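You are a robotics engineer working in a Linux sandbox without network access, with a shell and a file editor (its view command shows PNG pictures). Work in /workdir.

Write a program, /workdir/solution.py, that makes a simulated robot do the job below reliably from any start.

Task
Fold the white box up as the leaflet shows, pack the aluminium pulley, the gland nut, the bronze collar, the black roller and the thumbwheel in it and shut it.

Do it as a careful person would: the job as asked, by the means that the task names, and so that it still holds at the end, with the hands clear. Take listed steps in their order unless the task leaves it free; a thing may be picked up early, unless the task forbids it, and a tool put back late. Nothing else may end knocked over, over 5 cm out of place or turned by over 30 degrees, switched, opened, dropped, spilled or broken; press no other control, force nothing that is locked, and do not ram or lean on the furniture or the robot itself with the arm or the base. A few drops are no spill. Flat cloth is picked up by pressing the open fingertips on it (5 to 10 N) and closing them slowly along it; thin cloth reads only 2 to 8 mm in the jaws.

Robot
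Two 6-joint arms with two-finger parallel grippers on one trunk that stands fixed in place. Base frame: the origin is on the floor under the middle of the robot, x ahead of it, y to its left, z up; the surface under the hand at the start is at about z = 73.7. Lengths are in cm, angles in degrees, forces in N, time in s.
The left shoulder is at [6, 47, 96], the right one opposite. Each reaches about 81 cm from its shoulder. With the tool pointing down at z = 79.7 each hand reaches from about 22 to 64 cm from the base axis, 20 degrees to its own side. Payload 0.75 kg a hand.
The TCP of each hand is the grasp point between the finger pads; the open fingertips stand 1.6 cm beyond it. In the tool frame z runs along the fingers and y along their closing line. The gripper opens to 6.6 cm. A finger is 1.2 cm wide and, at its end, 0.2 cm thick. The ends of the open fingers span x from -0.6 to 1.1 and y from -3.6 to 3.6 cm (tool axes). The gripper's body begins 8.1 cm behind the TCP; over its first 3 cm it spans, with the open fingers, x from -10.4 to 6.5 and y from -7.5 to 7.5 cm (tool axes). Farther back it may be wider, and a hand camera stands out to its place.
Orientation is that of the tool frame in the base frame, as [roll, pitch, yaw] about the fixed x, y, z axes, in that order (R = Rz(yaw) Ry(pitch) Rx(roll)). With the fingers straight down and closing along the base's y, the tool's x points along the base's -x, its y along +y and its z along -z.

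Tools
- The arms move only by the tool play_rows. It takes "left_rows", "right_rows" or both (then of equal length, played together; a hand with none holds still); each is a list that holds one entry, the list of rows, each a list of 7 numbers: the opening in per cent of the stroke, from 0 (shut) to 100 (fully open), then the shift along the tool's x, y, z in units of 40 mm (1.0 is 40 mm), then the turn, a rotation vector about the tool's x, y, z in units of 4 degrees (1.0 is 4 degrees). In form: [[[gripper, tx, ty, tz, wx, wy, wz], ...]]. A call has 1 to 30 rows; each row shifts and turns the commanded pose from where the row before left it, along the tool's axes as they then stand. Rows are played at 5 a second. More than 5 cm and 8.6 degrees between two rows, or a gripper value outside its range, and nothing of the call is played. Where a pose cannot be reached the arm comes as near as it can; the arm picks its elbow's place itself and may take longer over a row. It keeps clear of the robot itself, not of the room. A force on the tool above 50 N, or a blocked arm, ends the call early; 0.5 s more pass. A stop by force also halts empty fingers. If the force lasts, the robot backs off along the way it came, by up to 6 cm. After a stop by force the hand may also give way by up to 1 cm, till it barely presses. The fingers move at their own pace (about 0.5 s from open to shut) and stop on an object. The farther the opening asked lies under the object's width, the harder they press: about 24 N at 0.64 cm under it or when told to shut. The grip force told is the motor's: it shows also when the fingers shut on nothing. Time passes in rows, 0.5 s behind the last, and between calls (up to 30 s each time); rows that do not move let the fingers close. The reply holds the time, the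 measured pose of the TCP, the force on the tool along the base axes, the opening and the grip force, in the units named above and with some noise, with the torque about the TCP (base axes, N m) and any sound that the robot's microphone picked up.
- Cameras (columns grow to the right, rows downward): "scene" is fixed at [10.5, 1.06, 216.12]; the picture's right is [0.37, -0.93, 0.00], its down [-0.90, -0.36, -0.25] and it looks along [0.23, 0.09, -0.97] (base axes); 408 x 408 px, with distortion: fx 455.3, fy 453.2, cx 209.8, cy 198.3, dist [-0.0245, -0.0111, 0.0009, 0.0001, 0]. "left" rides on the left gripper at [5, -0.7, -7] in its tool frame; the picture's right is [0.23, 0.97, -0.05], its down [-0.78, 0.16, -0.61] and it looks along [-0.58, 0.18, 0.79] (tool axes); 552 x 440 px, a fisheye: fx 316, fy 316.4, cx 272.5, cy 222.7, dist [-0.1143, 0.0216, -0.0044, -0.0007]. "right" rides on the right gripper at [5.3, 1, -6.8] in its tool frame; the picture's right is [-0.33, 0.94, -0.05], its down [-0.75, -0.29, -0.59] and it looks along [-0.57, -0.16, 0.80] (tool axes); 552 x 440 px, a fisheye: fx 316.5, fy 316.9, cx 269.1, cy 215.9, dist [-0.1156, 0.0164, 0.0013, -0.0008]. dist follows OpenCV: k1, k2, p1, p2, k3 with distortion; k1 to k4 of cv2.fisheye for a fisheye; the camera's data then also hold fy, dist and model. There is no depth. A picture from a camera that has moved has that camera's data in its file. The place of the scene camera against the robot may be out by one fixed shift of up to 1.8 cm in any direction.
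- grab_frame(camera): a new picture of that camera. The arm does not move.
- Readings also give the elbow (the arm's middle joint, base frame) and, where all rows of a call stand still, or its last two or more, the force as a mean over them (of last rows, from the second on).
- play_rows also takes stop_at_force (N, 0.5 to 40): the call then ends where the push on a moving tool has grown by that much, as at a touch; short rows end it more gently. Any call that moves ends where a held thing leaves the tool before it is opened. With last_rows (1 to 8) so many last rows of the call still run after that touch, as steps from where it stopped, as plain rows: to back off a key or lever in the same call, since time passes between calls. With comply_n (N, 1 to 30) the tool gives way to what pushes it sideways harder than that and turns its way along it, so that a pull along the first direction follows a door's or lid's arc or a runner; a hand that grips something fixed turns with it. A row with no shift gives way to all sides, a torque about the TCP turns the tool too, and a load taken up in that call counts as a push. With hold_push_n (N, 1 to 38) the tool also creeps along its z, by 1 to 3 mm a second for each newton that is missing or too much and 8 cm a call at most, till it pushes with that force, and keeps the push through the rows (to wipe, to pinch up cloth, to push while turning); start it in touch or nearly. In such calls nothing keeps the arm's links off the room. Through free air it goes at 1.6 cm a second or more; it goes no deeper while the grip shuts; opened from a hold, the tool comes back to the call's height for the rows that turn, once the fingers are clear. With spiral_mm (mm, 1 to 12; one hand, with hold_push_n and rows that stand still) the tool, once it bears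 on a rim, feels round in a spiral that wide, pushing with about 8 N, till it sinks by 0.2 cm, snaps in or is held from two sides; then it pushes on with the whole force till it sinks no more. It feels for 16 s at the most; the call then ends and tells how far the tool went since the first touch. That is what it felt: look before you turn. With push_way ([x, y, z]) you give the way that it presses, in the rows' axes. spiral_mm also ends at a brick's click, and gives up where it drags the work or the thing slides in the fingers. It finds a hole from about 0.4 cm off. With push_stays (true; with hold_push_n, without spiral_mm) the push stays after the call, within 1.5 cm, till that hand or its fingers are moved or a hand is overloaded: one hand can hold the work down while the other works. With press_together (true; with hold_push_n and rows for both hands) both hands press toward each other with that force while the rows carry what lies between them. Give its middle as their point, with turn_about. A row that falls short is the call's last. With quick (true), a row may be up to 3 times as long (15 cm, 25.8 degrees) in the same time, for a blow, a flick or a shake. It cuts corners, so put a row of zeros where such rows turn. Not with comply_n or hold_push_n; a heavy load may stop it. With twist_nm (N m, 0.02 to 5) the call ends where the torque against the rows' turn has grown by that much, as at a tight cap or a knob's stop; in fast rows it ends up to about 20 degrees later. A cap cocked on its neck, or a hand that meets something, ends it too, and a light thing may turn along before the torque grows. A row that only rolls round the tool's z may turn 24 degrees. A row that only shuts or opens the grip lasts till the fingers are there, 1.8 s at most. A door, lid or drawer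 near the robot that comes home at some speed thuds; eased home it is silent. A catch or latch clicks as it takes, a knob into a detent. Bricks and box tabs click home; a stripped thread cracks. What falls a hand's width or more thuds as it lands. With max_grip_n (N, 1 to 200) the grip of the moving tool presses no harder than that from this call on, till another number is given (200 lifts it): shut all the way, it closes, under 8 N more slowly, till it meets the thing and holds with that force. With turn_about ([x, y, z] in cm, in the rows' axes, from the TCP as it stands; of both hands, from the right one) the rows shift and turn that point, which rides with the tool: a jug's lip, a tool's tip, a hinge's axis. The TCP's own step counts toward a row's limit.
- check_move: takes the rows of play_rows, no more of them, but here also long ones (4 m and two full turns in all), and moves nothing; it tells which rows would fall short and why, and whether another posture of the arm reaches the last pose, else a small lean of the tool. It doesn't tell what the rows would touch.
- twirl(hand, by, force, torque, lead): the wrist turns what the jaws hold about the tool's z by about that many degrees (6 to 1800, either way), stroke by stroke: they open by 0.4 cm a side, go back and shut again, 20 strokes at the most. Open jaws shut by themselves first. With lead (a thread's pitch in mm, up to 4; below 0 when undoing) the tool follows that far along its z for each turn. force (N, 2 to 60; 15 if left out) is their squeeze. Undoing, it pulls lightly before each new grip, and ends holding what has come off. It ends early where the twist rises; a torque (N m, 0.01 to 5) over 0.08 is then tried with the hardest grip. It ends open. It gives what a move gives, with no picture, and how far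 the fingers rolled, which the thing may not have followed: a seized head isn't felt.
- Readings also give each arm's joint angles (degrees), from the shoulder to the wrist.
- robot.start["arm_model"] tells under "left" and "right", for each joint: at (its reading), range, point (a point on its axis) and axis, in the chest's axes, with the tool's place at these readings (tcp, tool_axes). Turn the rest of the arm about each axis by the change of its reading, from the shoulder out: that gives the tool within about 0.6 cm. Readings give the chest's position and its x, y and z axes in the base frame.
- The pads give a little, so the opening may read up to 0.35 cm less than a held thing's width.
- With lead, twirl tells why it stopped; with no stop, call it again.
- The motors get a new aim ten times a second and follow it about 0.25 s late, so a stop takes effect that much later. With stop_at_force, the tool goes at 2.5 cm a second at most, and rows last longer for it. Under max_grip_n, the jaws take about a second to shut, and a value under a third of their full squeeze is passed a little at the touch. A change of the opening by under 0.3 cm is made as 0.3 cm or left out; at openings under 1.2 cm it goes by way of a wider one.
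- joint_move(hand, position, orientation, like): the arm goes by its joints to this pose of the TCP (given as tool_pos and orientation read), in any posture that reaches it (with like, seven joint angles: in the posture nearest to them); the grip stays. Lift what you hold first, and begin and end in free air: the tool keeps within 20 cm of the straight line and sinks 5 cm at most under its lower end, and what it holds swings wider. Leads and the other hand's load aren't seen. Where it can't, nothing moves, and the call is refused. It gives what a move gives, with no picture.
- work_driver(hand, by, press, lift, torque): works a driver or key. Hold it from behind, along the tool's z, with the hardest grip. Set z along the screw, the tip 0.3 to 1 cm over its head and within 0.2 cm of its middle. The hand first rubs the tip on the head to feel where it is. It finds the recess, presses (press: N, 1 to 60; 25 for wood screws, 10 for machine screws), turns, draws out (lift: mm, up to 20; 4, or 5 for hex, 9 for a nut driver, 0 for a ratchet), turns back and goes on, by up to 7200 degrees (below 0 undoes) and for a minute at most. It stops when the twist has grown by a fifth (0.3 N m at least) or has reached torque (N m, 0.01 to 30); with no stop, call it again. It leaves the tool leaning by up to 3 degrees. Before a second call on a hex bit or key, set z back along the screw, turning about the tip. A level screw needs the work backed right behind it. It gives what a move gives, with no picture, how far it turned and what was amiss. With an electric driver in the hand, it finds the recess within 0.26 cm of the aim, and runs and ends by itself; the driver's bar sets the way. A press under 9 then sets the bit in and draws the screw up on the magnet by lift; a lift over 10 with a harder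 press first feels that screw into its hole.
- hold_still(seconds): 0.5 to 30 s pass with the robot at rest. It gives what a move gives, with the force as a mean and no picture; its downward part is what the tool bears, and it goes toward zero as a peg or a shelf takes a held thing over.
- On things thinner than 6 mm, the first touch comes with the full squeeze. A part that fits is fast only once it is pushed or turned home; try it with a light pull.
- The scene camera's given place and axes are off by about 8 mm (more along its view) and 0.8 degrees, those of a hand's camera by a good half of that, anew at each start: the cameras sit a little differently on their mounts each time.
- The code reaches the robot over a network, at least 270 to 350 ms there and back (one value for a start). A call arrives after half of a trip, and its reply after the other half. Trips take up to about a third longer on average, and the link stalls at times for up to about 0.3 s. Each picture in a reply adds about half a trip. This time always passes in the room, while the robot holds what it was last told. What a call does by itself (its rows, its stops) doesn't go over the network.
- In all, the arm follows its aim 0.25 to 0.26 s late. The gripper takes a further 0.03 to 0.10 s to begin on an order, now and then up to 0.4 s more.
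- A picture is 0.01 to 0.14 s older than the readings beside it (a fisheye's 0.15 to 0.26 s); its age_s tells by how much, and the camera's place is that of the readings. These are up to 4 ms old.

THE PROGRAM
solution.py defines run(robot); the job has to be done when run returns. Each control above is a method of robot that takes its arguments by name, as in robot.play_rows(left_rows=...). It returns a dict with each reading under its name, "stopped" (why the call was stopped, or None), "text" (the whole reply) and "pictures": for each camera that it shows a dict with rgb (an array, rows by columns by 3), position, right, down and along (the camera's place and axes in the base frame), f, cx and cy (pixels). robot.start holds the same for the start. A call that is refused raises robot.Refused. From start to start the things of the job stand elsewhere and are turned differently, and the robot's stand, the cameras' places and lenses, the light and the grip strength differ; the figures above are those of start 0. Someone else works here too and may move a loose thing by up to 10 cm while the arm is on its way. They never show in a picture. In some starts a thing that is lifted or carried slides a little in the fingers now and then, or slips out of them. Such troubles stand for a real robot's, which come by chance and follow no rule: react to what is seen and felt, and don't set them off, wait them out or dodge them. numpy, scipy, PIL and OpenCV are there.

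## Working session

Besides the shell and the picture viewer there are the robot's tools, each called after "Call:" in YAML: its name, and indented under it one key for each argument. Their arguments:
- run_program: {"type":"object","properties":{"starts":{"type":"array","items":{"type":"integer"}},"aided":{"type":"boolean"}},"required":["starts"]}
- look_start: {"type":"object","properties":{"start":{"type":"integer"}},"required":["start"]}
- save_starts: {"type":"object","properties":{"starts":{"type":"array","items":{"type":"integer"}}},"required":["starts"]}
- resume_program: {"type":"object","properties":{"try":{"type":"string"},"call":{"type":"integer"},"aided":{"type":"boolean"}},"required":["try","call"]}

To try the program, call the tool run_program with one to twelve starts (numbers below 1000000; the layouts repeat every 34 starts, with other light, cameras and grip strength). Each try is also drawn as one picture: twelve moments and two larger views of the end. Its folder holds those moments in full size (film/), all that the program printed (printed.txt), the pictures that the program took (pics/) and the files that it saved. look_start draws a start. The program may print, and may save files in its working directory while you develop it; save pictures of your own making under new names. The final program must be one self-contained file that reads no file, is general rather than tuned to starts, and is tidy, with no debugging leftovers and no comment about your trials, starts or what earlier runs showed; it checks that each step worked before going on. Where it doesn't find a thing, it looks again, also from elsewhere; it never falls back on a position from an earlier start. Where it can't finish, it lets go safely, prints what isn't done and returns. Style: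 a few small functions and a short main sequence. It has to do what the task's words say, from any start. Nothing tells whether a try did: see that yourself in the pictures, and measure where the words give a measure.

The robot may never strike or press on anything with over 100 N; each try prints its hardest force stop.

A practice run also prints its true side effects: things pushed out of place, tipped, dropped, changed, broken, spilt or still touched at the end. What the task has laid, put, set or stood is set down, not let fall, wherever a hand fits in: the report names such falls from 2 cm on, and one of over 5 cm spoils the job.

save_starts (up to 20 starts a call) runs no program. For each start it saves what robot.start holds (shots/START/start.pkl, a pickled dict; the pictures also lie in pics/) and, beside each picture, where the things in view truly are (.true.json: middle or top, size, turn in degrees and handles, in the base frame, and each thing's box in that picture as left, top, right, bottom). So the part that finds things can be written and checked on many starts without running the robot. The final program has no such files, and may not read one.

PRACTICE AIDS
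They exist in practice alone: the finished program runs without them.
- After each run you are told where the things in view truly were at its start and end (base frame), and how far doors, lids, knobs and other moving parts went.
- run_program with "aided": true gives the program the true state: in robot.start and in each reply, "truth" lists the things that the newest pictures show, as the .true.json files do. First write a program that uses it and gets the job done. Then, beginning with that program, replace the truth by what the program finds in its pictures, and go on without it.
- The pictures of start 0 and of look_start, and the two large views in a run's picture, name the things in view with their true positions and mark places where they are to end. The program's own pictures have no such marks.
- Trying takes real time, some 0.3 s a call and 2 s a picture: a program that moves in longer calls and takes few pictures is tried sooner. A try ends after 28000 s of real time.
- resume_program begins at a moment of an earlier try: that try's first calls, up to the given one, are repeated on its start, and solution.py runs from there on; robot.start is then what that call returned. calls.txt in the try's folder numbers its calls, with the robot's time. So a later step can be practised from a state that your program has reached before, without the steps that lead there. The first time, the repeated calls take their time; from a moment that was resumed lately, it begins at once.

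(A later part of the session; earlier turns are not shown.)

```bash
cd /workdir && cat src/1arm.py src/2box.py
```

```text
import copy
import functools
from collections import namedtuple

import cv2
import numpy as np
from scipy.optimize import least_squares
from scipy.spatial.distance import cdist
from scipy.spatial.transform import Rotation as Rot

X, Y, Z = np.eye(3)
SIDE = {'left': 1.0, 'right': -1.0}
OTHER = {'left': 'right', 'right': 'left'}
SHOULDER = {hand: np.array([6, 47 * s, 96]) for hand, s in SIDE.items()}
UPPER_ARM, FOREARM, WRIST_TO_TCP = np.array([5.955, 0.0, 30.0]), 30.0, 19.97
TIP = np.array([0.27, 0.0, 1.58])
TOOL_AXES = np.array([[0, 0, 1.0], [0, 1, 0], [-1, 0, 0]])
JOINT_RANGE = np.radians([[-170, 170], [-100, 67], [20, 174], [-170, 170], [8, 122], [-171, 171]])
STIFFNESS = np.array([80.0, 350, 280, 65, 120, 20])
FRICTION = np.radians([0.25, 0.2, 0.45, 0.08, 0.15, 0.3])
LOAD_FRICTION = np.radians([0, 0.072, 0, 0, 0, 0])


def unit(v):
    return np.asarray(v, float) / np.linalg.norm(v)


def sind(a):
    return np.sin(np.radians(a))


def cosd(a):
    return np.cos(np.radians(a))


def turn(axis, angle):
    """Rotation matrix about a unit axis by an angle in radians."""
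    k = np.array([[0, -axis[2], axis[1]], [axis[2], 0, -axis[0]], [-axis[1], axis[0], 0]])
    return np.eye(3) + np.sin(angle) * k + (1 - np.cos(angle)) * k @ k


def rotvec(R):
    return Rot.from_matrix(R).as_rotvec()


def rotmat(v):
    return Rot.from_rotvec(v).as_matrix()


def frame(z, x):
    """Tool orientation with the fingers along z and the camera's side toward x."""
    z = unit(z)
    x = unit(x - z * np.dot(x, z))
    return np.column_stack([x, np.cross(z, x), z])


def chain(hand, q):
    """Joint axes, points on them, fingertip position and tool orientation."""
    s = -SIDE[hand]
    waist = turn(Z, s * q[0])
    shoulder = SHOULDER[hand]
    elbow = shoulder + waist @ turn(Y, q[1]) @ UPPER_ARM
    fore = waist @ turn(Y, q[1] + q[2] - np.pi / 2) @ turn(X, s * q[3])
    wrist = elbow + fore[:, 0] * FOREARM
    R = fore @ turn(Y, q[4]) @ turn(X, s * q[5]) @ TOOL_AXES
    axes = np.array([s * Z, waist[:, 1], waist[:, 1], s * fore[:, 0], fore[:, 1], s * R[:, 2]])
    return axes, np.array([shoulder, shoulder, elbow, wrist, wrist, wrist]), wrist + R @ (WRIST_TO_TCP * Z + TIP), R


def wrist_from_shoulder(hand, tip, R):
    return tip - R @ (WRIST_TO_TCP * Z + TIP) - SHOULDER[hand]


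def solve_joints(hand, tip, R):
    """Joint angles that put the fingertips at a pose, or point the stretched arm at it."""
    s, w = -SIDE[hand], wrist_from_shoulder(hand, tip, R)
    upper, bend = np.linalg.norm(UPPER_ARM), np.arctan2(UPPER_ARM[0], UPPER_ARM[2])
    d = min(np.linalg.norm(w), upper + FOREARM - 0.01)
    lift = np.arccos((upper ** 2 + d ** 2 - FOREARM ** 2) / (2 * upper * d))
    elbow = np.pi - np.arccos((upper ** 2 + FOREARM ** 2 - d ** 2) / (2 * upper * FOREARM))
    arm = [s * np.arctan2(w[1], w[0]), np.arccos(unit(w)[2]) - lift - bend, elbow + bend]
    M = (turn(Z, s * arm[0]) @ turn(Y, arm[1] + arm[2] - np.pi / 2)).T @ R @ TOOL_AXES.T
    return np.array(arm + [s * np.arctan2(M[1, 0], -M[2, 0]), np.arccos(np.clip(M[0, 0], -1, 1)),
                           s * np.arctan2(M[0, 1], M[0, 2])])


def gravity_torque(hand, q):
    axes, points, tip, R = chain(hand, q)
    shoulder, elbow, wrist = points[1:4]
    torque = np.zeros(6)
    for joints, mass, place in ((2, 0.79, 0.31 * shoulder + 0.69 * elbow), (3, 0.73, 0.38 * elbow + 0.62 * wrist),
                                (6, 0.72, tip + R @ [-1.9, 0, -12.0])):
        torque[:joints] += np.sum(axes * np.cross(place - points, -0.0981 * mass * Z), axis=1)[:joints]
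    return torque


class Arm:
    """One arm: its readings, its commanded pose and its calibration."""

    def __init__(self, hand, reading):
        self.hand = hand
        self.adjust(np.zeros(11))
        self.lean, self.push, self.grip = np.zeros(6), np.zeros(3), 100.0
        self.read(reading)
        self.command = chain(hand, self.q)[2:]
        self.aim = self.q.copy()
        self.goal = self.pose()

    def adjust(self, errors):
        """Set the joints' offsets and the base's tilt and shift, each in units of its usual size."""
        self.offset = errors[:6] * np.radians([0.6, 0.5, 0.5, 2.5, 2, 2.5])
        self.tilt = rotmat(np.radians([*errors[6:8], 0]) * 0.25)
        self.shift = errors[8:] * 0.3 + SHOULDER[self.hand] - self.tilt @ SHOULDER[self.hand]

    def read(self, reading):
        h = self.hand
        q = np.radians(np.delete(reading[h + '_joint angles'], 2))
        seen = Rot.from_euler('xyz', reading[h + '_orientation'], degrees=True).as_matrix()
        axes, points, tip, R = chain(h, q)
        A = np.vstack([np.cross(axes, tip - points).T * 0.06, axes.T, np.eye(6)])
        b = np.r_[(reading[h + '_tool_pos'] + seen @ TIP - tip) * 0.06, rotvec(seen @ R.T), np.zeros(6)]
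        self.q = q + np.linalg.lstsq(A, b, rcond=None)[0]
        self.width, self.force = reading[h + '_width'], np.array(reading[h + '_ft_force'])

    def pose(self, q=None):
        tip, R = chain(self.hand, (self.q if q is None else q) + self.offset)[2:]
        return self.tilt @ tip + self.shift, self.tilt @ R

    def ideal(self, tip, R, **_):
        return self.hand, (tip - self.shift) @ self.tilt, self.tilt.T @ R

    def joints_for(self, tip, R):
        q = solve_joints(*self.ideal(tip, R)) - self.offset
        if np.any(q < JOINT_RANGE[:, 0]) or np.any(q > JOINT_RANGE[:, 1]):
            raise Stuck(f'the {self.hand} hand cannot reach {np.round(tip, 1)}')
        return q

    def slack(self, path):
        """How much reach and joint travel is left along a path, in cm (four degrees count as one)."""
        q = np.unwrap([solve_joints(*self.ideal(**to)) - self.offset for to in path], axis=0)
        q -= 2 * np.pi * np.round(q.mean(axis=0) / (2 * np.pi))
        reach = max(np.linalg.norm(wrist_from_shoulder(*self.ideal(**to))) for to in path)
        travel = np.minimum(q.min(axis=0) - JOINT_RANGE[:, 0], JOINT_RANGE[:, 1] - q.max(axis=0))
        return np.r_[59.3 - reach, np.degrees(travel) / 4]

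    def give(self, way):
        """How far the tips yield along a direction, in cm for each newton."""
        axes, points, tip, _ = chain(self.hand, self.q)
        return np.sum((np.cross(axes, tip - points) @ way) ** 2 / STIFFNESS) / 100

    def rows_to(self, tip, R, grip, push):
        """Rows that bring the true fingertips to a pose, allowing for sag, friction and a wanted push."""
        q = self.joints_for(tip, R)
        self.lean = np.clip(self.lean + (q - self.aim) / np.radians(0.06), -1, 1)
        self.aim, self.goal, self.grip, self.push = q, (tip, R), grip, push
        axes, points = chain(self.hand, q)[:2]
        weight = gravity_torque(self.hand, q)
        q = q + (np.cross(axes, tip - points) @ push / 100 - weight) / STIFFNESS
        q = q + self.lean * (FRICTION + LOAD_FRICTION * np.abs(weight))
        (p0, R0), (p1, R1) = self.command, chain(self.hand, q)[2:]
        self.command = p1, R1
        shift, spin = p1 - R1 @ TIP - p0 + R0 @ TIP, rotvec(R0.T @ R1)
        n = int(max(np.linalg.norm(shift) / 4.8, np.linalg.norm(spin) / np.radians(8.4))) + 1
        return [[float(v) for v in (grip, *(shift @ R0 @ rotmat(spin * i / n) / n / 4), *(np.degrees(spin) / n / 4))]
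                for i in range(n)]


class Stuck(Exception):
    """A step cannot be carried out."""


class Hands:
    def __init__(self, robot):
        self.robot = robot
        self.arm = {h: Arm(h, robot.start) for h in SIDE}
        self.reply = robot.start

    def take(self, reply):
        self.reply = reply
        for arm in self.arm.values():
            arm.read(reply)
        dev_reply(self, reply)  # dev

    def go(self, hand, to):
        """Swing by the joints through free air to a waypoint."""
        arm = self.arm[hand]
        aim = arm.joints_for(to['tip'], to['R'])
        q = aim - gravity_torque(hand, aim) / STIFFNESS
        tip, R = chain(hand, q)[2:]
        for _ in range(4):
            try:
                reply = self.robot.joint_move(hand=hand, position=(tip - R @ TIP).tolist(),
                                              orientation=Rot.from_matrix(R).as_euler('xyz', degrees=True).tolist(),
                                              like=np.insert(np.degrees(q), 2, 0).tolist())
                break
            except self.robot.Refused:
                continue
        else:
            raise Stuck(f'the {hand} arm finds no way to {np.round(tip, 1)}')
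        arm.lean = np.sign(aim - arm.aim)
        arm.command, arm.aim, arm.goal, arm.push = (tip, R), aim, (to['tip'], to['R']), 0 * Z
        self.take(reply)

    def park(self, hand):
        rest = np.array([28, 44 * SIDE[hand], 104.0])
        if np.any(self.arm[hand].goal[0] != rest):
            self.go(hand, dict(tip=rest, R=frame(-Z, -X)))

    def play(self, paths, step=2.5, wait=0, **options):
        """Run each hand through its waypoints (dicts of tip, R, grip, push), both hands in step."""
        rows = {h: [] for h in paths}
        for points in zip(*paths.values()):
            legs, n = {}, 1
            for h, to in zip(paths, points):
                arm = self.arm[h]
                p, R = arm.goal
                shift, spin = to.get('tip', p) - p, rotvec(R.T @ to.get('R', R))
                legs[h] = p, shift, R, spin, to.get('grip', arm.grip), arm.push, to.get('push', arm.push) - arm.push
                n = max(n, np.linalg.norm(shift) / step, np.linalg.norm(spin) / np.radians(7), np.linalg.norm(legs[h][-1]) / 4)
            for t in np.linspace(0, 1, int(np.ceil(n)) + 1)[1:]:
                for h, (p, shift, R, spin, grip, push, more) in legs.items():
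                    rows[h] += self.arm[h].rows_to(p + t * shift, R @ rotmat(t * spin), grip, push + t * more)
                for h in rows:
                    rows[h] += [[rows[h][-1][0]] + [0.0] * 6] * (max(map(len, rows.values())) - len(rows[h]))
        for h in rows:
            rows[h] += [[rows[h][-1][0]] + [0.0] * 6] * wait
        for i in range(0, max(map(len, rows.values())), 30):
            self.take(self.robot.play_rows(**{h + '_rows': [rows[h][i:i + 30]] for h in rows}, **options))
            if self.reply['stopped']:
                raise Stuck(self.reply['stopped'])

    def move(self, hand, step=2.5, wait=0, **to):
        self.play({hand: [to]}, step, wait)

    def error(self, hand):
        return self.arm[hand].pose()[0] - self.arm[hand].goal[0]

    def follow(self, hand, path, step=1.5):
        """Play a path. A waypoint may name a pause in seconds; shut fingers have to hold something then."""
        ends = sorted({i + 1 for i, to in enumerate(path) if 'pause' in to} | {len(path)})
        for start, end in zip([0] + ends, ends):
            last = path[end - 1]
            self.play({hand: path[start:end]}, step, wait=round(5 * last.get('pause', 0)))
            if 'pause' in last and last['grip'] == 0 and self.arm[hand].width < 0.1:
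                raise Stuck(f'the {hand} hand holds nothing')

    def run_path(self, hand, path, step=2.5):
        self.go(hand, path[0])
        self.follow(hand, path, step)

    def open(self, hand):
        """Open the fingers and let the arm come to rest."""
        self.arm[hand].grip = 100
        self.take(self.robot.play_rows(**{hand + '_rows': [[[100] + [0] * 6] * 3]}))

    def let_go(self, *which):
        tips = {hand: self.arm[hand].pose()[0] for hand in which}
        self.play({hand: [dict(push=0 * Z, tip=tip), dict(tip=tip + 10 * Z)] for hand, tip in tips.items()})

    def retreat(self):
        """Open both hands where they are, draw them back and park them."""
        for hand, arm in sorted(self.arm.items(), key=lambda item: -item[1].push[2]):
            tip, R = arm.pose()
            if tip[2] < 100:
                if arm.width < 3:
                    self.open(hand)
                self.go(hand, dict(tip=tip - 5 * R[:, 2] + 4 * Z + 2 * unit(SHOULDER[hand] - tip), R=R))
            self.park(hand)


def mirrored(half):
    return half + [(-x, y) for x, y in half[::-1]]


def rim(corners, step=3):
    """Points round a polygon, at most a step apart."""
    return np.concatenate([np.linspace(a, b, int(np.linalg.norm(b - a) / step) + 1, endpoint=False)
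                           for a, b in zip(np.array(corners), np.roll(corners, -1, axis=0))])


# The blank in cm from the middle of its floor, x away from the robot and y toward the lid.
# Each panel: its parent, a point on its crease, the way from the crease outward, its outline.
PANELS = {
    'floor': (None, None, None, mirrored([(10.15, -8.15), (10.15, 8.15)])),
    'front wall': ('floor', (0, -8.15), -Y, mirrored([(10.3, -13.25), (10.3, -8.15)])),
    'wall top': ('front wall', (0, -13.25), -Y, mirrored([(10.0, -13.93), (10.0, -13.25)])),
    'inner wall': ('wall top', (0, -13.93), -Y, mirrored(
        [(4.0, -18.85), (4.1, -19.1), (7.3, -19.1), (7.4, -18.85), (9.7, -18.85), (9.95, -13.93)])),
    'back wall': ('floor', (0, 8.15), Y, mirrored([(10.15, 8.15), (10.15, 13.26)])),
    'lid': ('back wall', (0, 13.26), Y, mirrored([(9.8, 13.26), (9.8, 28.58)])),
    'flap': ('lid', (0, 28.58), Y, mirrored([(9.2, 28.58), (8.2, 32.8)])),
}
for name, s in (('near', -1), ('far', 1)):
    PANELS[name + ' side'] = ('floor', (10.15 * s, 0), s * X, [
        (s * x, y) for x, y in [(10.15, -7.83), (15.27, -7.83), (15.27, 7.83), (10.15, 7.83)]])
    PANELS[name + ' front ear'] = (name + ' side', (12.7 * s, -7.83), -Y, [
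        (s * x, y) for x, y in [(10.4, -13.7), (14.1, -13.7), (15.1, -11.9), (15.1, -7.83), (10.4, -7.83)]])
    PANELS[name + ' back ear'] = (name + ' side', (12.7 * s, 7.83), Y, [
        (s * x, y) for x, y in [(10.4, 7.83), (15.1, 7.83), (15.1, 11.8), (14.1, 13.55), (10.4, 13.55)]])
    PANELS[name + ' wing'] = ('lid', (9.7 * s, 22.3), s * X, [
        (s * x, y) for x, y in [(9.7, 13.7), (11.5, 14.6), (13, 16.25), (14.1, 18.55), (14.1, 26.3), (9.7, 27.8)]])
OUTLINE = mirrored([
    (4.0, -18.85), (4.1, -19.1), (7.3, -19.1), (7.4, -18.85), (9.7, -18.85), (9.95, -13.7), (14.1, -13.7), (15.1, -11.9),
    (15.1, -7.83), (15.27, -7.83), (15.27, 7.83), (15.1, 7.83), (15.1, 11.8), (14.1, 13.55), (9.7, 13.55), (11.5, 14.6),
    (13, 16.25), (14.1, 18.55), (14.1, 26.3), (9.7, 27.8), (9.7, 28.58), (9.2, 28.58), (8.2, 32.8)])
HALF_CARD = 0.15
RIMS = {name: rim([(x, y, 0) for x, y in panel[3]]) for name, panel in PANELS.items()}
CUTS = {name: points[cdist(points[:, :2], rim(OUTLINE, 0.1)).min(axis=1) < 0.1] for name in PANELS for points in [rim(RIMS[name], 0.7)]}


class Box:
    """Where the blank lies and how far each of its creases is folded, in degrees."""

    def __init__(self, middle, yaw):
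        self.middle, self.yaw = np.array(middle, float), yaw
        self.way = 1.0 if np.cos(yaw) > 0 else -1.0
        self.lid_hand, self.front_hand = list(SIDE)[::int(self.way)]
        self.fold = {name: 0.0 for name in PANELS}

    def axes(self):
        return turn(Z, self.yaw) * [self.way, 1, 1]

    def at(self, point):
        return self.middle + np.asarray(point) @ self.axes().T

    def folded(self, name, flat, **fold):
        """Points of a panel, given as they lie in the flat blank, in the floor's axes."""
        parent, crease, out, _ = PANELS[name]
        if parent is None:
            return np.asarray(flat, float)
        crease, angle = np.array([*crease, 0]), np.radians(fold.get(name, self.fold[name]))
        return self.folded(parent, crease + (flat - crease) @ turn((out[1], -out[0], 0), angle).T, **fold)

    def faces(self):
        """For each panel: points round its rim, and its normal."""
        for name, rim in RIMS.items():
            points = self.at(self.folded(name, np.r_[rim, [rim[0] + Z]]))
            yield points[:-1], points[-1] - points[0]

    def points(self):
        return np.concatenate([points for points, _ in self.faces()])

    def cuts(self):
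        """Points along the card's cut edges."""
        return self.at(np.concatenate([self.folded(name, points) for name, points in CUTS.items()]))

    def place(self):
        return np.array([*self.middle[:2], self.yaw])

    def moved(self, place, fold=()):
        """The same box at another place (x, y, yaw), with some folds changed."""
        box = copy.copy(self)
        box.middle, box.yaw, box.fold = np.array([*place[:2], self.middle[2]]), place[2], self.fold | dict(fold)
        return box
```

```bash
cd /workdir && cat src/3see.py
```

```text
CELL = 0.5
GRID = np.dstack(np.meshgrid(np.arange(0, 100, CELL), np.arange(-80, 80, CELL)))


def level(z, grid=GRID):
    return np.dstack([grid, np.full(grid.shape[:2], z)])


def blur(image, sigma):
    return cv2.GaussianBlur(image.astype(np.float32), (0, 0), sigma)


def disc(radius):
    return cv2.getStructuringElement(cv2.MORPH_ELLIPSE, (2 * radius + 1,) * 2)


def sample(image, pixels):
    return cv2.remap(image, pixels.astype(np.float32), None, cv2.INTER_LINEAR)


def fill(shape, polygons):
    mask = np.zeros(shape[:2], np.uint8)
    for polygon in polygons:
        cv2.fillPoly(mask, [np.round(polygon * 16).astype(np.int32)], 1, shift=4)
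    return mask


def strokes(lines, step):
    """Short pieces, as pairs of points, spread along some lines."""
    return np.array([[a + (b - a) * t, a + (b - a) * (t + 0.01)] for a, b in np.array(lines, float)
                     for n in [int(np.linalg.norm(b - a) / step)] for t in (np.arange(n) + 0.5) / max(n, 1)])


def split(values):
    """The medians of the two groups that some values fall into."""
    low, high = np.percentile(values, [5, 80])
    for _ in range(5):
        middle = (low + high) / 2
        low, high = np.median(values[values <= middle]), np.median(values[values >= middle])
    return low, high


class View:
    """A fisheye picture and where it was taken from."""

    def __init__(self, picture):
        self.rgb, self.place = blur(picture['rgb'], 0.7), np.array(picture['position'])
        self.axes = Rot.from_matrix(np.column_stack([picture[k] for k in ('right', 'down', 'along')])).as_matrix()
        self.focal, self.centre = (picture['f'], picture['fy']), (picture['cx'], picture['cy'])
        self.lens = [*picture['dist'][::-1], 1]
        self.light, self.grey = self.rgb[..., :2].max(axis=2) + 3, self.rgb[..., 2] + 3
        self.tint = np.log(self.light / self.grey)

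    def pixels(self, points):
        p = (points - self.place) @ self.axes
        r = np.hypot(p[..., 0], p[..., 1]) + 1e-9
        t = np.minimum(np.arctan2(r, p[..., 2]), 1.4)
        return p[..., :2] * (t * np.polyval(self.lens, t * t) / r)[..., None] * self.focal + self.centre

    def silhouette(self, faces):
        """The pixels that the white faces of the box cover."""
        faces = [points + HALF_CARD * normal * np.sign(normal @ (self.place - points[0])) for points, normal in faces]
        pixels = self.pixels(np.concatenate(faces))
        return fill(self.card.shape, np.split(pixels, np.cumsum([len(face) for face in faces])[:-1]))

    def edges(self, pieces, reach):
        """Which pieces of an outline have an edge near them, those edges' pixels, and their normals."""
        a, b = self.pixels(pieces).transpose(1, 0, 2)
        normal = (b - a)[:, ::-1] * [-1, 1] / (np.linalg.norm(b - a, axis=1)[:, None] + 1e-9)
        steps = np.arange(-reach - 2, reach + 2.1, 0.5)
        across = a[:, None] + normal[:, None] * steps[:, None]
        grey, card = sample(self.grey, across), sample(self.card, across)
        drop = np.maximum(grey[:, 3:-5] - grey[:, 5:-3], 0)
        score = drop * (card[:, :-8] > 0.3) * (card[:, 8:] < -0.3)
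        weight = drop ** 2 * (np.abs(np.arange(drop.shape[1]) - score.argmax(axis=1)[:, None]) <= 3) + 1e-9
        found = score.max(axis=1) > 4
        return found, (a + normal * (weight @ steps[4:-4] / weight.sum(axis=1))[:, None])[found], normal[found]


def align(views, arrange, values, reaches):
    """Fit the values with which arrange(values) lays an outline on the edges in the views."""
    for reach in reaches:
        pieces = arrange(values)
        edges = [view.edges(pieces, reach) for view in views]

        def misfit(x):
            points = arrange(x)[:, 0]
            return np.concatenate([np.sum((view.pixels(points[found]) - edge) * normal, axis=1)
                                   for view, (found, edge, normal) in zip(views, edges)])
        miss, unity = misfit(values), np.eye(len(values))
        slope, step = np.array([misfit(values + 0.001 * e) - miss for e in unity]) / 0.001, 0 * values
        for _ in range(8):
            weighted = slope / ((reach / 5) ** 2 + (miss + step @ slope) ** 2) / 2
            step = -np.linalg.solve(weighted @ slope.T + unity, weighted @ miss + values)
        values = values + step
    miss = misfit(values)
    DEV['miss'] = miss, edges  # dev
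    return values, np.mean(np.abs(np.append(miss, 9)) < 1.5)


class Camera:
    """A hand's camera: how it sits behind the fingers, and what card and wood look like to it."""

    def __init__(self, arm, picture):
        self.arm, self.mount = arm, View(picture)
        tip, R = arm.pose()
        self.given = self.mount.place, self.mount.axes = (self.mount.place - tip) @ R, R.T @ self.mount.axes
        self.aim = unit(self.mount.axes @ [0, -sind(35), cosd(35)] - 1.5 * unit(self.mount.place))

    def view(self, picture):
        view = View(picture)
        R = view.axes @ self.given[1].T
        view.camera, view.q = self, solve_joints(self.arm.hand, view.place - R @ self.given[0], R)
        return view

    def learn(self, views):
        """The open fingers are what stays dark in all the views."""
        brightest = np.max([view.light for view in views], axis=0)
        dark, bright = split(brightest[::4, ::4])
        fingers = np.sign(0.6 * dark + 0.4 * bright - brightest)
        self.clear = cv2.erode((fingers < 0).astype(np.float32), disc(3))
        self.bright = bright
        self.card, self.wood = split(np.concatenate([v.tint[v.light > 0.5 * bright][::7] for v in views]))
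        self.wood_rgb = np.median(np.concatenate([v.rgb[(v.light > 0.5 * bright) & (np.abs(v.tint - self.wood) < 0.05)][::7] for v in views]), axis=0)
        corner, edge = np.array([0.49, self.arm.width / 2, 0]), -0.98 * X
        lines = np.array([[corner + [0.54, 1.36, -2.7], corner + 0.19 * Y], [corner, corner + edge],
                          [corner + edge, corner + edge + [-1.62, 0.45, -4.5]]])
        pieces = strokes(np.r_[lines, lines[:, ::-1] * [1, -1, 1]], 0.15)
        self.mount.grey, self.mount.card = -brightest, fingers

        def arrange(x):
            self.mount.place, self.mount.axes = self.given[0] + 0.4 * x[:3], rotmat(0.006 * x[3:]) @ self.given[1]
            return pieces
        return align([self.mount], arrange, np.zeros(6), (25, 20, 12, 8, 4, 3))[1]

    def locate(self, view):
        """Put a view where the calibrated arm held the camera."""
        tip, R = self.arm.pose(view.q)
        view.place, view.axes = tip + R @ self.mount.place, R @ self.mount.axes

    def read(self, view):
        """Mark each pixel from 1 (card) through 0 (unknown) to -1 (something else), and the card's dark cut edges."""
        white = np.clip(((self.card + self.wood) / 2 - view.tint) * 4 / (self.wood - self.card), -1, 1)
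        lit = np.clip((view.light / self.bright - np.where(white > 0, 0.35, 0.15)) * 10, 0, 1)
        view.card = (white * lit * self.clear).astype(np.float32)
        darker = 1 - view.light / cv2.morphologyEx(view.light, cv2.MORPH_CLOSE, disc(4))
        view.cut = blur(np.clip(darker / 0.15 - 0.6, 0, 1) * self.clear, 1.5)
        self.locate(view)
        return view


def match(maps, shape, border, yaws, leeway):
    """The place (x, y, yaw) at which a shape lies on card and its border off card in some maps of the table."""
    best = []
    for yaw in yaws:
        inner, outer = (fill((161, 161), [np.array(p) @ turn(Z, yaw)[:2, :2].T / CELL + 80]) for p in (shape, border))
        template = 2.0 * inner - cv2.dilate(inner, disc(6)) * outer
        score = sum(cv2.dilate(s, disc(leeway)) + 0.2 * s for s in (cv2.filter2D(m, -1, template, borderType=0) for m in maps))
        best.append((score.max(), *GRID.reshape(-1, 2)[score.argmax()], yaw))
    return max(best)[1:]


def find_blank(views, height):
    maps = [np.minimum(sample(view.card, view.pixels(level(height))), GRID[..., 0] < 66) for view in views]
    x, y, yaw = match(maps, OUTLINE, mirrored([(40, -40), (40, 40)]), np.radians(np.arange(-90, 270, 6)), 6)
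    return Box([x, y, height], yaw)


def calibrate(arms, views, box, errors, reaches):
    """Fit both arms' errors and the blank's place to the blank's outline in the views."""
    outline = np.array([(x, y, HALF_CARD) for x, y in OUTLINE])
    pieces, middle, yaw = strokes(list(zip(outline, np.roll(outline, -1, axis=0))), 0.4), box.middle, box.yaw

    def arrange(x):
        box.middle, box.yaw = middle + 5 * x[:3], yaw + 0.2 * x[3]
        for arm, own in zip(arms, x[4:].reshape(2, -1)):
            arm.adjust(own)
        for view in views:
            view.camera.locate(view)
        return box.middle + pieces @ turn(Z, box.yaw).T
    values, share = align(views, arrange, np.r_[np.zeros(4), errors], reaches)
    return values[4:], share


class Leaflet:
    """The leaflet's stand, which the hands and the box keep clear of."""

    def __init__(self, views, box):
        ground = level(box.middle[2])
        card = sum(sample(view.card * (1 - view.silhouette(box.faces())), view.pixels(ground)) for view in views)
        x, y, yaw = match([np.clip(card, -1, 1)], mirrored([(2, -21), (2, 21)]), [(-5, -24), (2, -24), (2, 24), (-5, 24)],
                          np.radians(np.arange(-70, 71, 2)), 0)
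        self.axes = turn(Z, yaw)
        self.foot = [x, y, box.middle[2]] - 2 * self.axes[:, 0]

    def gap(self, points):
        x, y, z = ((points - self.foot) @ self.axes).T
        beyond = np.array([0.45 * z - 0.89 * x, np.abs(y) - 21, z - 27])
        return np.linalg.norm(np.maximum(beyond, 0), axis=0) + np.minimum(beyond.max(axis=0), 0)

    def mask(self, view):
        corners = [(x, y, z) for x, z in ((-0.7, 0), (13, 28), (21, 0)) for y in np.linspace(-22, 22, 5)]
        hull = cv2.convexHull(view.pixels(self.foot + corners @ self.axes.T).astype(np.float32))
        return fill(view.card.shape, [hull[:, 0]])


def mosaic(views, points, show):
    """The mean of show(colours) over the views, on a level grid of points; colours are logarithms against the wood."""
    total, weights = 0, 0.05
    for view in views:
        pixels, away = view.pixels(points), np.linalg.norm(points - view.place, axis=2)
        weight = sample(view.camera.clear, pixels) * (40 * (view.place[2] - points[0, 0, 2]) / away ** 2) ** 3
        total = total + weight[..., None] * show(np.log((sample(view.rgb, pixels) + 10) / (view.camera.wood_rgb + 10)))
        weights = weights + weight[..., None]
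    return total / weights


class Area:
    """The convex piece of ground that some points span."""

    def __init__(self, points):
        self.hull = cv2.convexHull(points[:, :2].astype(np.float32))

    def inside(self, points):
        return np.array([cv2.pointPolygonTest(self.hull, (p[0], p[1]), True) for p in points])


def find_table(views, box):
    r, g, b = mosaic(views, level(box.middle[2]), lambda colours: colours + 1).transpose(2, 0, 1) - 1
    wood = (np.abs(r - g) < 0.12) & (np.abs(g - b) < 0.2) & (g > -0.6) & (GRID[..., 0] < 85)
    return Area(GRID[cv2.morphologyEx(wood.astype(np.uint8), cv2.MORPH_OPEN, disc(8)) > 0])


# For each part: the radii of its top face's rim and of its hole, its colour against the wood, and its seat in the box.
PARTS = {
    'gland nut': (1.75, 0.82, (0, 0, -0.3), (-4.4, 4.1)),
    'bronze collar': (1.35, 0.9, (0, -0.25, -0.35), (4.4, 4.1)),
    'black roller': (2.07, 0.37, (-0.8, -0.6, -0.3), (4.4, -3.7)),
    'thumbwheel': (1.77, 0.35, (0, -1, -0.9), (-4.4, -3.7)),
    'aluminium pulley': (2.52, 0.5, (0, 0.2, 0.45), (0, 0.2)),
}
PART_HEIGHT = 1.8


def with_edges(colours):
    """Colours followed by their edges, which are vectors at twice the edge's direction."""
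    dy, dx = np.gradient(colours, axis=(0, 1))
    edges = np.sum((dx + 1j * dy) ** 2, axis=2)
    edges /= cv2.dilate(np.abs(edges), disc(1)) + 0.005
    return np.dstack([colours, edges.real, edges.imag])


def find_parts(views, middle, span, least):
    """Where the parts' rims, holes and colours show within a span round a point of the ground."""
    x, y = np.meshgrid(*[np.arange(-s - 3, s + 3, 0.15) for s in span])
    points = middle + level(PART_HEIGHT, np.dstack([x, y]))
    picture, offsets = mosaic(views, points, with_edges), np.add.outer(*np.outer([1j, 1], np.arange(-20, 21) * 0.15)) + 1e-9

    def ring(radius):
        weight = np.exp(-((np.abs(offsets) - radius) / 0.12) ** 2)
        return weight / weight.sum()

    def roundness(radius):
        kernel = ring(radius) * offsets / offsets.conj()
        return np.maximum(cv2.filter2D(picture[..., 3], -1, kernel.real) + cv2.filter2D(picture[..., 4], -1, kernel.imag), 0)

    def score(outer, hole, colour, _):
        off = cv2.filter2D(picture[..., :3], -1, ring((outer + hole) / 2)) - colour
        return np.cbrt(roundness(outer) ** 2 * roundness(hole)) / (1 + 2 * off.var(axis=2) + 0.3 * off.mean(axis=2) ** 2)
    scores, found = np.array([score(*part) for part in PARTS.values()]), {}
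    DEV['scores'] = scores.copy(), points, roundness  # dev
    while scores.max() > least:
        k, i, j = np.unravel_index(scores.argmax(), scores.shape)
        found[list(PARTS)[k]] = points[i, j] - PART_HEIGHT * Z
        scores[k] = scores[:, np.hypot(x - x[i, j], y - y[i, j]) < 3] = 0
    return found


def track(views, leaflet, box, loose=(), doubtful=()):
    """The box moved, and its loose panels turned, till its silhouettes cover the most card and the least else."""
    cards = [view.card * (1 - leaflet.mask(view)) for view in views]
    names = list(dict.fromkeys([*doubtful, *loose]))
    place, angles = box.place(), np.array([box.fold[name] for name in names])

    def posed(x):
        return box.moved(place + x[:3] * [1, 1, 0.06], zip(names, angles + 8 * x[3:]))

    @functools.cache
    def score(*x):
        trial = posed(np.array(x))
        faces, cuts = list(trial.faces()), trial.cuts()
        return sum(card[view.silhouette(faces) > 0].sum() + 25 * sample(view.cut, view.pixels(cuts[None])).sum()
                   for view, card in zip(views, cards)) - 10 * np.abs(x).sum()

    def best(x, way, steps):
        return max((x + step * way for step in [0, *steps]), key=lambda x: score(*x))
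    ways = list(np.eye(3 + len(names)))
    ways += [ways[3 + names.index(PANELS[name][0])] - 1.25 * way for name, way in zip(names, ways[3:]) if PANELS[name][0] in names]
    x = 0 * ways[0]
    for step in [2] * 3 + [1, 1, 0.5, 0.5, 0.25, 0.25, 0.25, 0.125, 0.125, 0.0625, 0.0625]:
        for i, way in enumerate(ways):
            if step == 2 and 3 <= i < 3 + len(doubtful):
                x = best(x, way, (np.arange(-48, 113, 4) - angles[i - 3]) / 8 - x[i])
            x = best(x, way, [-step, step] if step < 2 else [-4, -2, 2, 4])
    return posed(x), score(*x)
```

```bash
cd /workdir && cat src/4job.py src/6pack.py
```

```text
# Balls (middle in tool axes from the fingertips, radius) that cover the open gripper and its cameras.
HAND = np.array([(x, s * y, z, r) for x, y, z, r in [(0, 3.4, -0.5, 0.5), (-0.1, 3.8, -2, 0.9), (-0.3, 4.2, -4, 1.3),
                                                     (-0.5, 5.2, -8, 2.2), (0, 5.4, -11.2, 2.2)] for s in (1, -1)]
                + [(4.8, 0, -9.2, 1.8), (-8, 0, -11.8, 3), (-4, 0, -13.5, 3), (0, 0, -15, 4), (0, 0, -21.5, 4.5)])
# First views of the table: the fingertips' x and y, and how far the fingers lean ahead and inward.
SURVEY = [(28, 46, -3, 0), (42, 44, 15, 0), (40, 18, 28, 10), (33, 15, 6, 12), (29, 14, -8, 8)]


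def balls(path):
    return np.concatenate([to['tip'] + HAND[:, :3] @ to['R'].T for to in path]), np.tile(HAND[:, 3], len(path))


def gap(these, those):
    """The least distance between two sets of balls."""
    return (cdist(these[0], those[0]) - np.reshape(these[1], (-1, 1)) - those[1]).min()


def leaning(way, tilt):
    return way * sind(tilt) - Z * cosd(tilt)


def outward(hand, point):
    return unit((point - SHOULDER[hand]) * [1, 1, 0])


def nearer_hand(point):
    return 'left' if point[1] > 0 else 'right'


class Job:
    """The hands, and what their cameras have found of the box, the parts, the table and the leaflet."""

    def __init__(self, robot):
        self.robot, self.hands = robot, Hands(robot)
        self.camera = {hand: Camera(arm, self.picture(hand)) for hand, arm in self.hands.arm.items()}

    def picture(self, hand):
        return self.robot.grab_frame(camera=hand)['pictures'][hand]

    def snap(self, hand, to):
        self.hands.go(hand, to)
        self.hands.open(hand)
        return self.camera[hand].view(self.picture(hand))

    def room(self, hand, path):
        """What a path has left, in cm, from each of the arm's limits, from the leaflet and from the robot's stand."""
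        points, radii = balls(path)
        stand = ((points - [17.8, 0, 84]) @ np.array([X, unit([0.15, 0, 1])]).T).max(axis=1)
        return [*self.hands.arm[hand].slack(path), (self.leaflet.gap(points) - radii).min(), (stand - radii).min()]

    def survey_views(self):
        views = {}
        for hand, s in SIDE.items():
            self.hands.park(OTHER[hand])
            views[hand] = [self.snap(hand, dict(tip=np.array([x, s * y, 106.0]), R=frame([sind(ahead), -s * sind(inward), -1], -X)))
                           for x, y, ahead, inward in SURVEY]
            self.hands.park(hand)
        return views

    def close_poses(self, hand, count=6):
        """Poses that look at the blank from close by, with the arm's joints as different as they can be."""
        chance, arm, camera, poses = np.random.default_rng(0), self.hands.arm[hand], self.camera[hand], []
        for x, y, swing, tilt, roll in chance.uniform([-4, -5, -1, 5, -2.3], [4, 18, 1, 55, 2.3], (500, 5)):
            target = self.box.at([x, y, 0])
            way = turn(Z, swing) @ outward(hand, target)
            R = frame(leaning(way, tilt), -way) @ turn(Z, roll)
            to = dict(tip=target - R @ (28 * camera.aim + camera.mount.place), R=R)
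            if to['tip'][2] > target[2] + 11 and min(self.room(hand, [to])) > 3 and self.leaflet.gap(to['tip'][None]) > 18:
                poses.append((arm.joints_for(**to), to))
        chosen = poses[:1]
        while len(chosen) < min(count, len(poses)):
            chosen.append(max(poses, key=lambda pose: min(np.linalg.norm(pose[0] - q) for q, _ in chosen)))
        return [to for _, to in sorted(chosen, key=lambda pose: pose[0][5])]

    def study(self, views):
        for hand, own in views.items():
            if self.camera[hand].learn(own) < 0.7:
                raise Stuck(f'the {hand} camera does not show its fingers')
        return [self.camera[hand].read(view) for hand, own in views.items() for view in own]

    def survey(self):
        """Find everything on the table, and calibrate the arms against the flat blank."""
        taken, arms = self.survey_views(), self.hands.arm.values()
        views = self.study(taken)
        self.box = find_blank(views, 74)
        errors, share = calibrate(arms, views, self.box, np.zeros(22), (40, 30, 20, 12, 6, 3))
        if share < 0.8:
            raise Stuck('the flat box is not to be seen')
        self.leaflet = Leaflet(views, self.box)
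        for hand in SIDE:
            taken[hand] = taken[hand] + [self.snap(hand, to) for to in self.close_poses(hand)]
            self.hands.park(hand)
        calibrate(arms, self.study(taken), self.box, errors, (30, 15, 8, 4, 3, 3))
        self.leaflet, self.table = Leaflet(views, self.box), find_table(views, self.box)
        self.ground = self.box.middle[2] - HALF_CARD
        self.parts = find_parts(views, [48, 0, self.ground], (30, 62), 0.2)

    def lookout(self, hand, target, height):
        """The steepest view of a point from a height for which the hand has room."""
        camera, (tip, R) = self.camera[hand], self.hands.arm[OTHER[hand]].goal
        others = balls([dict(tip=tip, R=R)]), (self.box.points(), 0)

        def pose(tilt):
            R = frame(leaning(outward(hand, target), tilt), -X)
            sight = R @ camera.aim
            return dict(tip=target + sight * height / sight[2] - R @ camera.mount.place, R=R)
        return max(map(pose, range(0, 50, 5)),
                   key=lambda to: min(2, *self.room(hand, [to]), *[gap(balls([to]), other) - 4 for other in others]))

    def view_of(self, hand, target, height):
        return self.camera[hand].read(self.snap(hand, self.lookout(hand, target, height)))

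    def view_of_box(self, hand):
        return self.view_of(hand, self.box.at([0, 12 if hand == self.box.lid_hand else -2, 0]), 41)

    def look(self, hoped=()):
        """Find the box again with both hands' cameras, and whether some folds have come out as hoped."""
        views = []
        for hand in SIDE:
            self.hands.park(OTHER[hand])
            views.append(self.view_of_box(hand))
            self.hands.park(hand)
        loose = [name for name in ('near side', 'far side', 'back wall', 'lid') if self.box.fold[name]]
        guesses = [self.box.moved(self.box.place(), hoped)] + [self.box] * bool(hoped)
        self.box = max((track(views, self.leaflet, guess, loose, hoped) for guess in guesses), key=lambda fit: fit[1])[0]

    def glance(self, hand):
        """Find the box again while the other hand holds it."""
        before = self.box.middle
        self.box = track([self.view_of_box(hand)], self.leaflet, self.box)[0]
        if np.linalg.norm(self.box.middle - before) > 1.5:
            raise Stuck('the box has moved')

    def find_part(self, name):
        """Look at a part from close by; if it is not where it was, look over the whole table."""
        for _ in range(2):
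            if name in self.parts:
                spot = self.parts.pop(name)
                self.hands.park(OTHER[nearer_hand(spot)])
                self.parts |= find_parts([self.view_of(nearer_hand(spot), spot, 27)], spot, (12, 12), 0.33)
                if name in self.parts:
                    return self.parts[name]
            views = [self.camera[hand].read(view) for hand, own in self.survey_views().items() for view in own]
            self.parts |= find_parts(views, [48, 0, self.ground], (30, 62), 0.2)
        raise Stuck(f'the {name} is not to be seen')


def best_place(job, box, plan):
    """The nearest place for the box at which it and the paths of plan(box) have room, and how much they have."""
    shape = (box.points() - box.middle) @ box.axes()

    def room(place):
        trial = box.moved(place)
        points = trial.at(shape)
        return np.r_[np.ravel([job.room(*work) for work in plan(trial).items()]), job.leaflet.gap(points).min(),
                     points[:, 0].min() - 12, job.table.inside(trial.at([[-4, -6, 0], [-4, 8, 0]]))]

    def settle(first):
        def cramp(d):
            left = room(here + d * scale)
            return np.r_[np.minimum(left - 2.2, 0), 3 * np.minimum(left - 0.8, 0), 0.04 * d]
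        place = here + least_squares(cramp, first, ftol=0.01, x_scale=5).x * scale
        return place, room(place).min()
    here, scale = box.place(), np.array([1, 1, 0.05])
    best = here, room(here).min()
    for first in ([0, 0, 0], [0, -10, 6], [0, 10, -6], [0, -10, -6], [0, 10, 6]):
        if best[1] < 0.9:
            found = settle(first)
            best = found if found[1] > best[1] + 0.3 else best
    DEV['room'] = room(best[0])  # dev
    return best


def toward_box(box, hand):
    return -Y if hand == box.lid_hand else Y


def waypoint(box, point, z, x, grip=100, finger=0 * X, push=0 * X):
    """Puts the lowest corner of the fingertips, or of the pad on the side `finger`, at a point of the box."""
    A = box.axes()
    R = frame(A @ z, A @ x)
    corner = -0.49 * np.clip(R[2, 0] * 5, -1, 1) * R[:, 0] + np.sign(R[:, 1] @ A @ finger) * 0.033 * grip * R[:, 1]
    return dict(tip=box.at(point) - corner, R=R, grip=grip, push=A @ push)


def hold_path(box, hand, spot, force=30):
    """Down from above until the fingertips press on a spot of the blank; steeper and wider between upright walls."""
    walled = box.fold['front wall'] > 45 and hand == box.front_hand
    distance = np.linalg.norm((box.at([*spot, 0]) - SHOULDER[hand])[:2])
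    way, tilt = toward_box(box, hand), min(20 if walled else 38, np.interp(distance, [35, 54], [0, 38]))
    return [waypoint(box, [*spot, z], leaning(way, tilt), -way, grip=100 if walled else 50, push=-f * Z)
            for z, f in ((10, 0), (0.7, 0), (HALF_CARD, force))]


PACKING_TILT = 18


def grasp_pose(spot, heading, tilt, height=0.0):
    """Fingers on both sides of a part at a spot, leaning toward a heading."""
    way = X * cosd(heading) + Y * sind(heading)
    return dict(tip=spot + (height + 0.35 + 0.49 * abs(sind(tilt))) * Z + 0.8 * sind(tilt) * way, R=frame(leaning(way, tilt), -way))


def heading_of(way):
    return np.degrees(np.arctan2(way[1], way[0]))


def best_heading(job, hand, name, spot, tilt):
    """The heading at which the open hand has room round a part at a spot on the table, or None."""
    others = [(job.box.points(), 0.5)] + [([at + Z], PARTS[other][0] + 0.3) for other, at in job.parts.items() if other != name]

    def room(heading):
        path = [grasp_pose(spot, heading, tilt, height) for height in (0, 4, 9)]
        return min(1.5, *job.room(hand, path), *[gap(balls(path), other) for other in others])
    heading = max(heading_of(outward(hand, spot)) + np.array(sorted(range(-90, 91, 15), key=abs)), key=room)
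    return heading if room(heading) > 0.2 else None


def carry_path(job, source, target, tilt):
    """Up from one grasp (spot and heading), just over whatever of the box lies between, and down to another."""
    line, points = np.linspace(np.r_[source], np.r_[target], 8), job.box.points()
    top = points[cdist(points[:, :2], line[:, :2]).min(axis=1) < 9, 2].max(initial=job.ground) + 3
    return ([grasp_pose(*source, tilt)] + [grasp_pose(p[:3], p[3], tilt, top - p[2]) for p in line]
            + [grasp_pose(*target, tilt, 1.5), grasp_pose(*target, tilt)])


def move_part(job, hand, name, path):
    hands, arm = job.hands, job.hands.arm[hand]
    first, last = (to | dict(tip=to['tip'] + 9 * Z, grip=100) for to in (path[0], path[-1]))
    hands.run_path(hand, [first, path[0] | dict(grip=100, pause=0), path[0] | dict(grip=0, pause=0.8)])
    if not -0.6 < arm.width - 2 * PARTS[name][0] < 1.3:
        raise Stuck(f'the {name} is not well between the fingers')
    hands.follow(hand, path[1:-1] + [path[-1] | dict(grip=0, pause=0.4)], step=2.5)
    hands.move(hand, grip=min(100, (arm.width + 1.1) / 0.066), wait=4)
    hands.move(hand, tip=last['tip'])


def work_area(job, plans):
    """The ground that the box and the low parts of the hands will sweep in some plans, each with its folds."""
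    box, points = job.box, []
    for plan, result in plans:
        place = best_place(job, box, plan)[0]
        points += [box.moved(p).points() for p in np.linspace(box.place(), place, 3)]
        middles, radii = balls(sum(plan(box.moved(place)).values(), []))
        points.append(middles[middles[:, 2] - radii < job.ground + 3])
        box = box.moved(place, result)
    return Area(np.concatenate(points))


def set_aside(job, name, area):
    """Put a part down within easy reach and well clear of an area."""
    spot = job.find_part(name)
    hand, spots = nearer_hand(spot), level(job.ground, GRID[::4, ::4]).reshape(-1, 3)
    apart = cdist(spots, [SHOULDER[hand] * [1, 1, 0.77]] + [at for other, at in job.parts.items() if other != name])
    spots = spots[(job.table.inside(spots) > 4.5) & (job.leaflet.gap(spots) > 7) & (apart.min(axis=1) > 7.5)
                  & (apart[:, 0] < 61) & (spots[:, 0] > 27)]
    spots = spots[np.argsort(np.maximum(area.inside(spots), -12) + 0.05 * np.linalg.norm(spots - spot, axis=1))]
    for tilt in (PACKING_TILT, 5, 30, -10, 42, -25):
        heading = best_heading(job, hand, name, spot, tilt)
        for target in spots[:40 * (heading is not None)]:
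            end = best_heading(job, hand, name, target, tilt)
            if end is not None and min(job.room(hand, path := carry_path(job, (spot, heading), (target, end), tilt))) > 0.2:
                move_part(job, hand, name, path)
                job.parts[name] = target
                return job.hands.park(hand)
    raise Stuck(f'the {name} cannot be taken where it lies')


def make_room(job, plans, movable=PARTS):
    """Set parts aside and slide the box till the first of the plans can be carried out."""
    for _ in range(4):
        area, margin = work_area(job, plans[:1]), 4.5 + 0.2 * np.ptp(job.box.points()[:, 2])
        in_way = [name for name in movable if name in job.parts and area.inside([job.parts[name]]) > -margin]
        for name in in_way:
            persist(job, set_aside, name, work_area(job, plans))
        place = best_place(job, job.box, plans[0][0])[0]
        if np.all(place == job.box.place()):
            return
        slide_box(job, place)
        job.look()


def persist(job, action, *details):
    """Try an action again, from parked hands, when it gets stuck."""
    for left in (3, 2, 1, 0):
        try:
            return action(job, *details)
        except Stuck as trouble:
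            log('   STUCK', trouble)  # dev
            if not left:
                raise
            job.hands.retreat()
            job.look()


def seat(box, hand, name):
    return box.at([*PARTS[name][3], HALF_CARD]), heading_of(box.axes() @ toward_box(box, hand))


def packing_paths(box):
    return {hand: [grasp_pose(*seat(box, hand, name), PACKING_TILT, height) for name in PARTS
                   for height in (0, 19 if hand == box.lid_hand else 10)] for hand in SIDE}


def pack(job, name):
    spot = job.find_part(name)
    if best_heading(job, nearer_hand(spot), name, spot, PACKING_TILT) is None:
        set_aside(job, name, Area(job.box.points()))
        spot = job.find_part(name)
    hand = nearer_hand(spot)
    heading = best_heading(job, hand, name, spot, PACKING_TILT)
    if heading is None:
        raise Stuck(f'the {name} cannot be taken where it lies')
    path = carry_path(job, (spot, heading), seat(job.box, hand, name), PACKING_TILT)
    move_part(job, hand, name, path)
    job.hands.play({hand: [path[-3]]})
    job.hands.park(hand)
    job.look()


def plan_of(step):
    return functools.partial(step_paths, step), step.result


def fold(job, step, attempt):
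    hands, hand, name = job.hands, worker(step, job.box), step.panels[0]
    hands.run_path(OTHER[hand], step.hold(job.box, OTHER[hand]))
    job.glance(hand)
    hands.go(hand, step.path(job.box, name)[0])
    if step.work:
        step.work(job, name, attempt)
    else:
        hands.follow(hand, step.path(job.box, name))
    hands.park(hand)
    hands.let_go(OTHER[hand])


def carry_out(job, step, later=(), movable=PARTS):
    """Do a step of the leaflet, look at what came of it, and do it again if need be."""
    for attempt in range(5):
        try:
            make_room(job, [plan_of(s) for s in (step, *later)], movable)
            fold(job, step, attempt)
        except Stuck as trouble:
            log('   STUCK', trouble)  # dev
            job.hands.retreat()
        job.look(step.result)
        if sum(job.box.fold[name] for name in step.panels) >= step.least:
            return
    raise Stuck(f'the {step.panels[-1]} does not stay folded')


def run(robot):
    job = Job(robot)
    try:
        job.survey()
        for i, step in enumerate(FOLDS):
            carry_out(job, step, FOLDS[i + 1:] + [SHUT])
        persist(job, make_room, [(packing_paths, {}), plan_of(SHUT)])
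        for name in PARTS:
            persist(job, pack, name)
        carry_out(job, SHUT, movable=())
    except Stuck as trouble:
        job.hands.retreat()
        print(f'Not done: {trouble}.')
```

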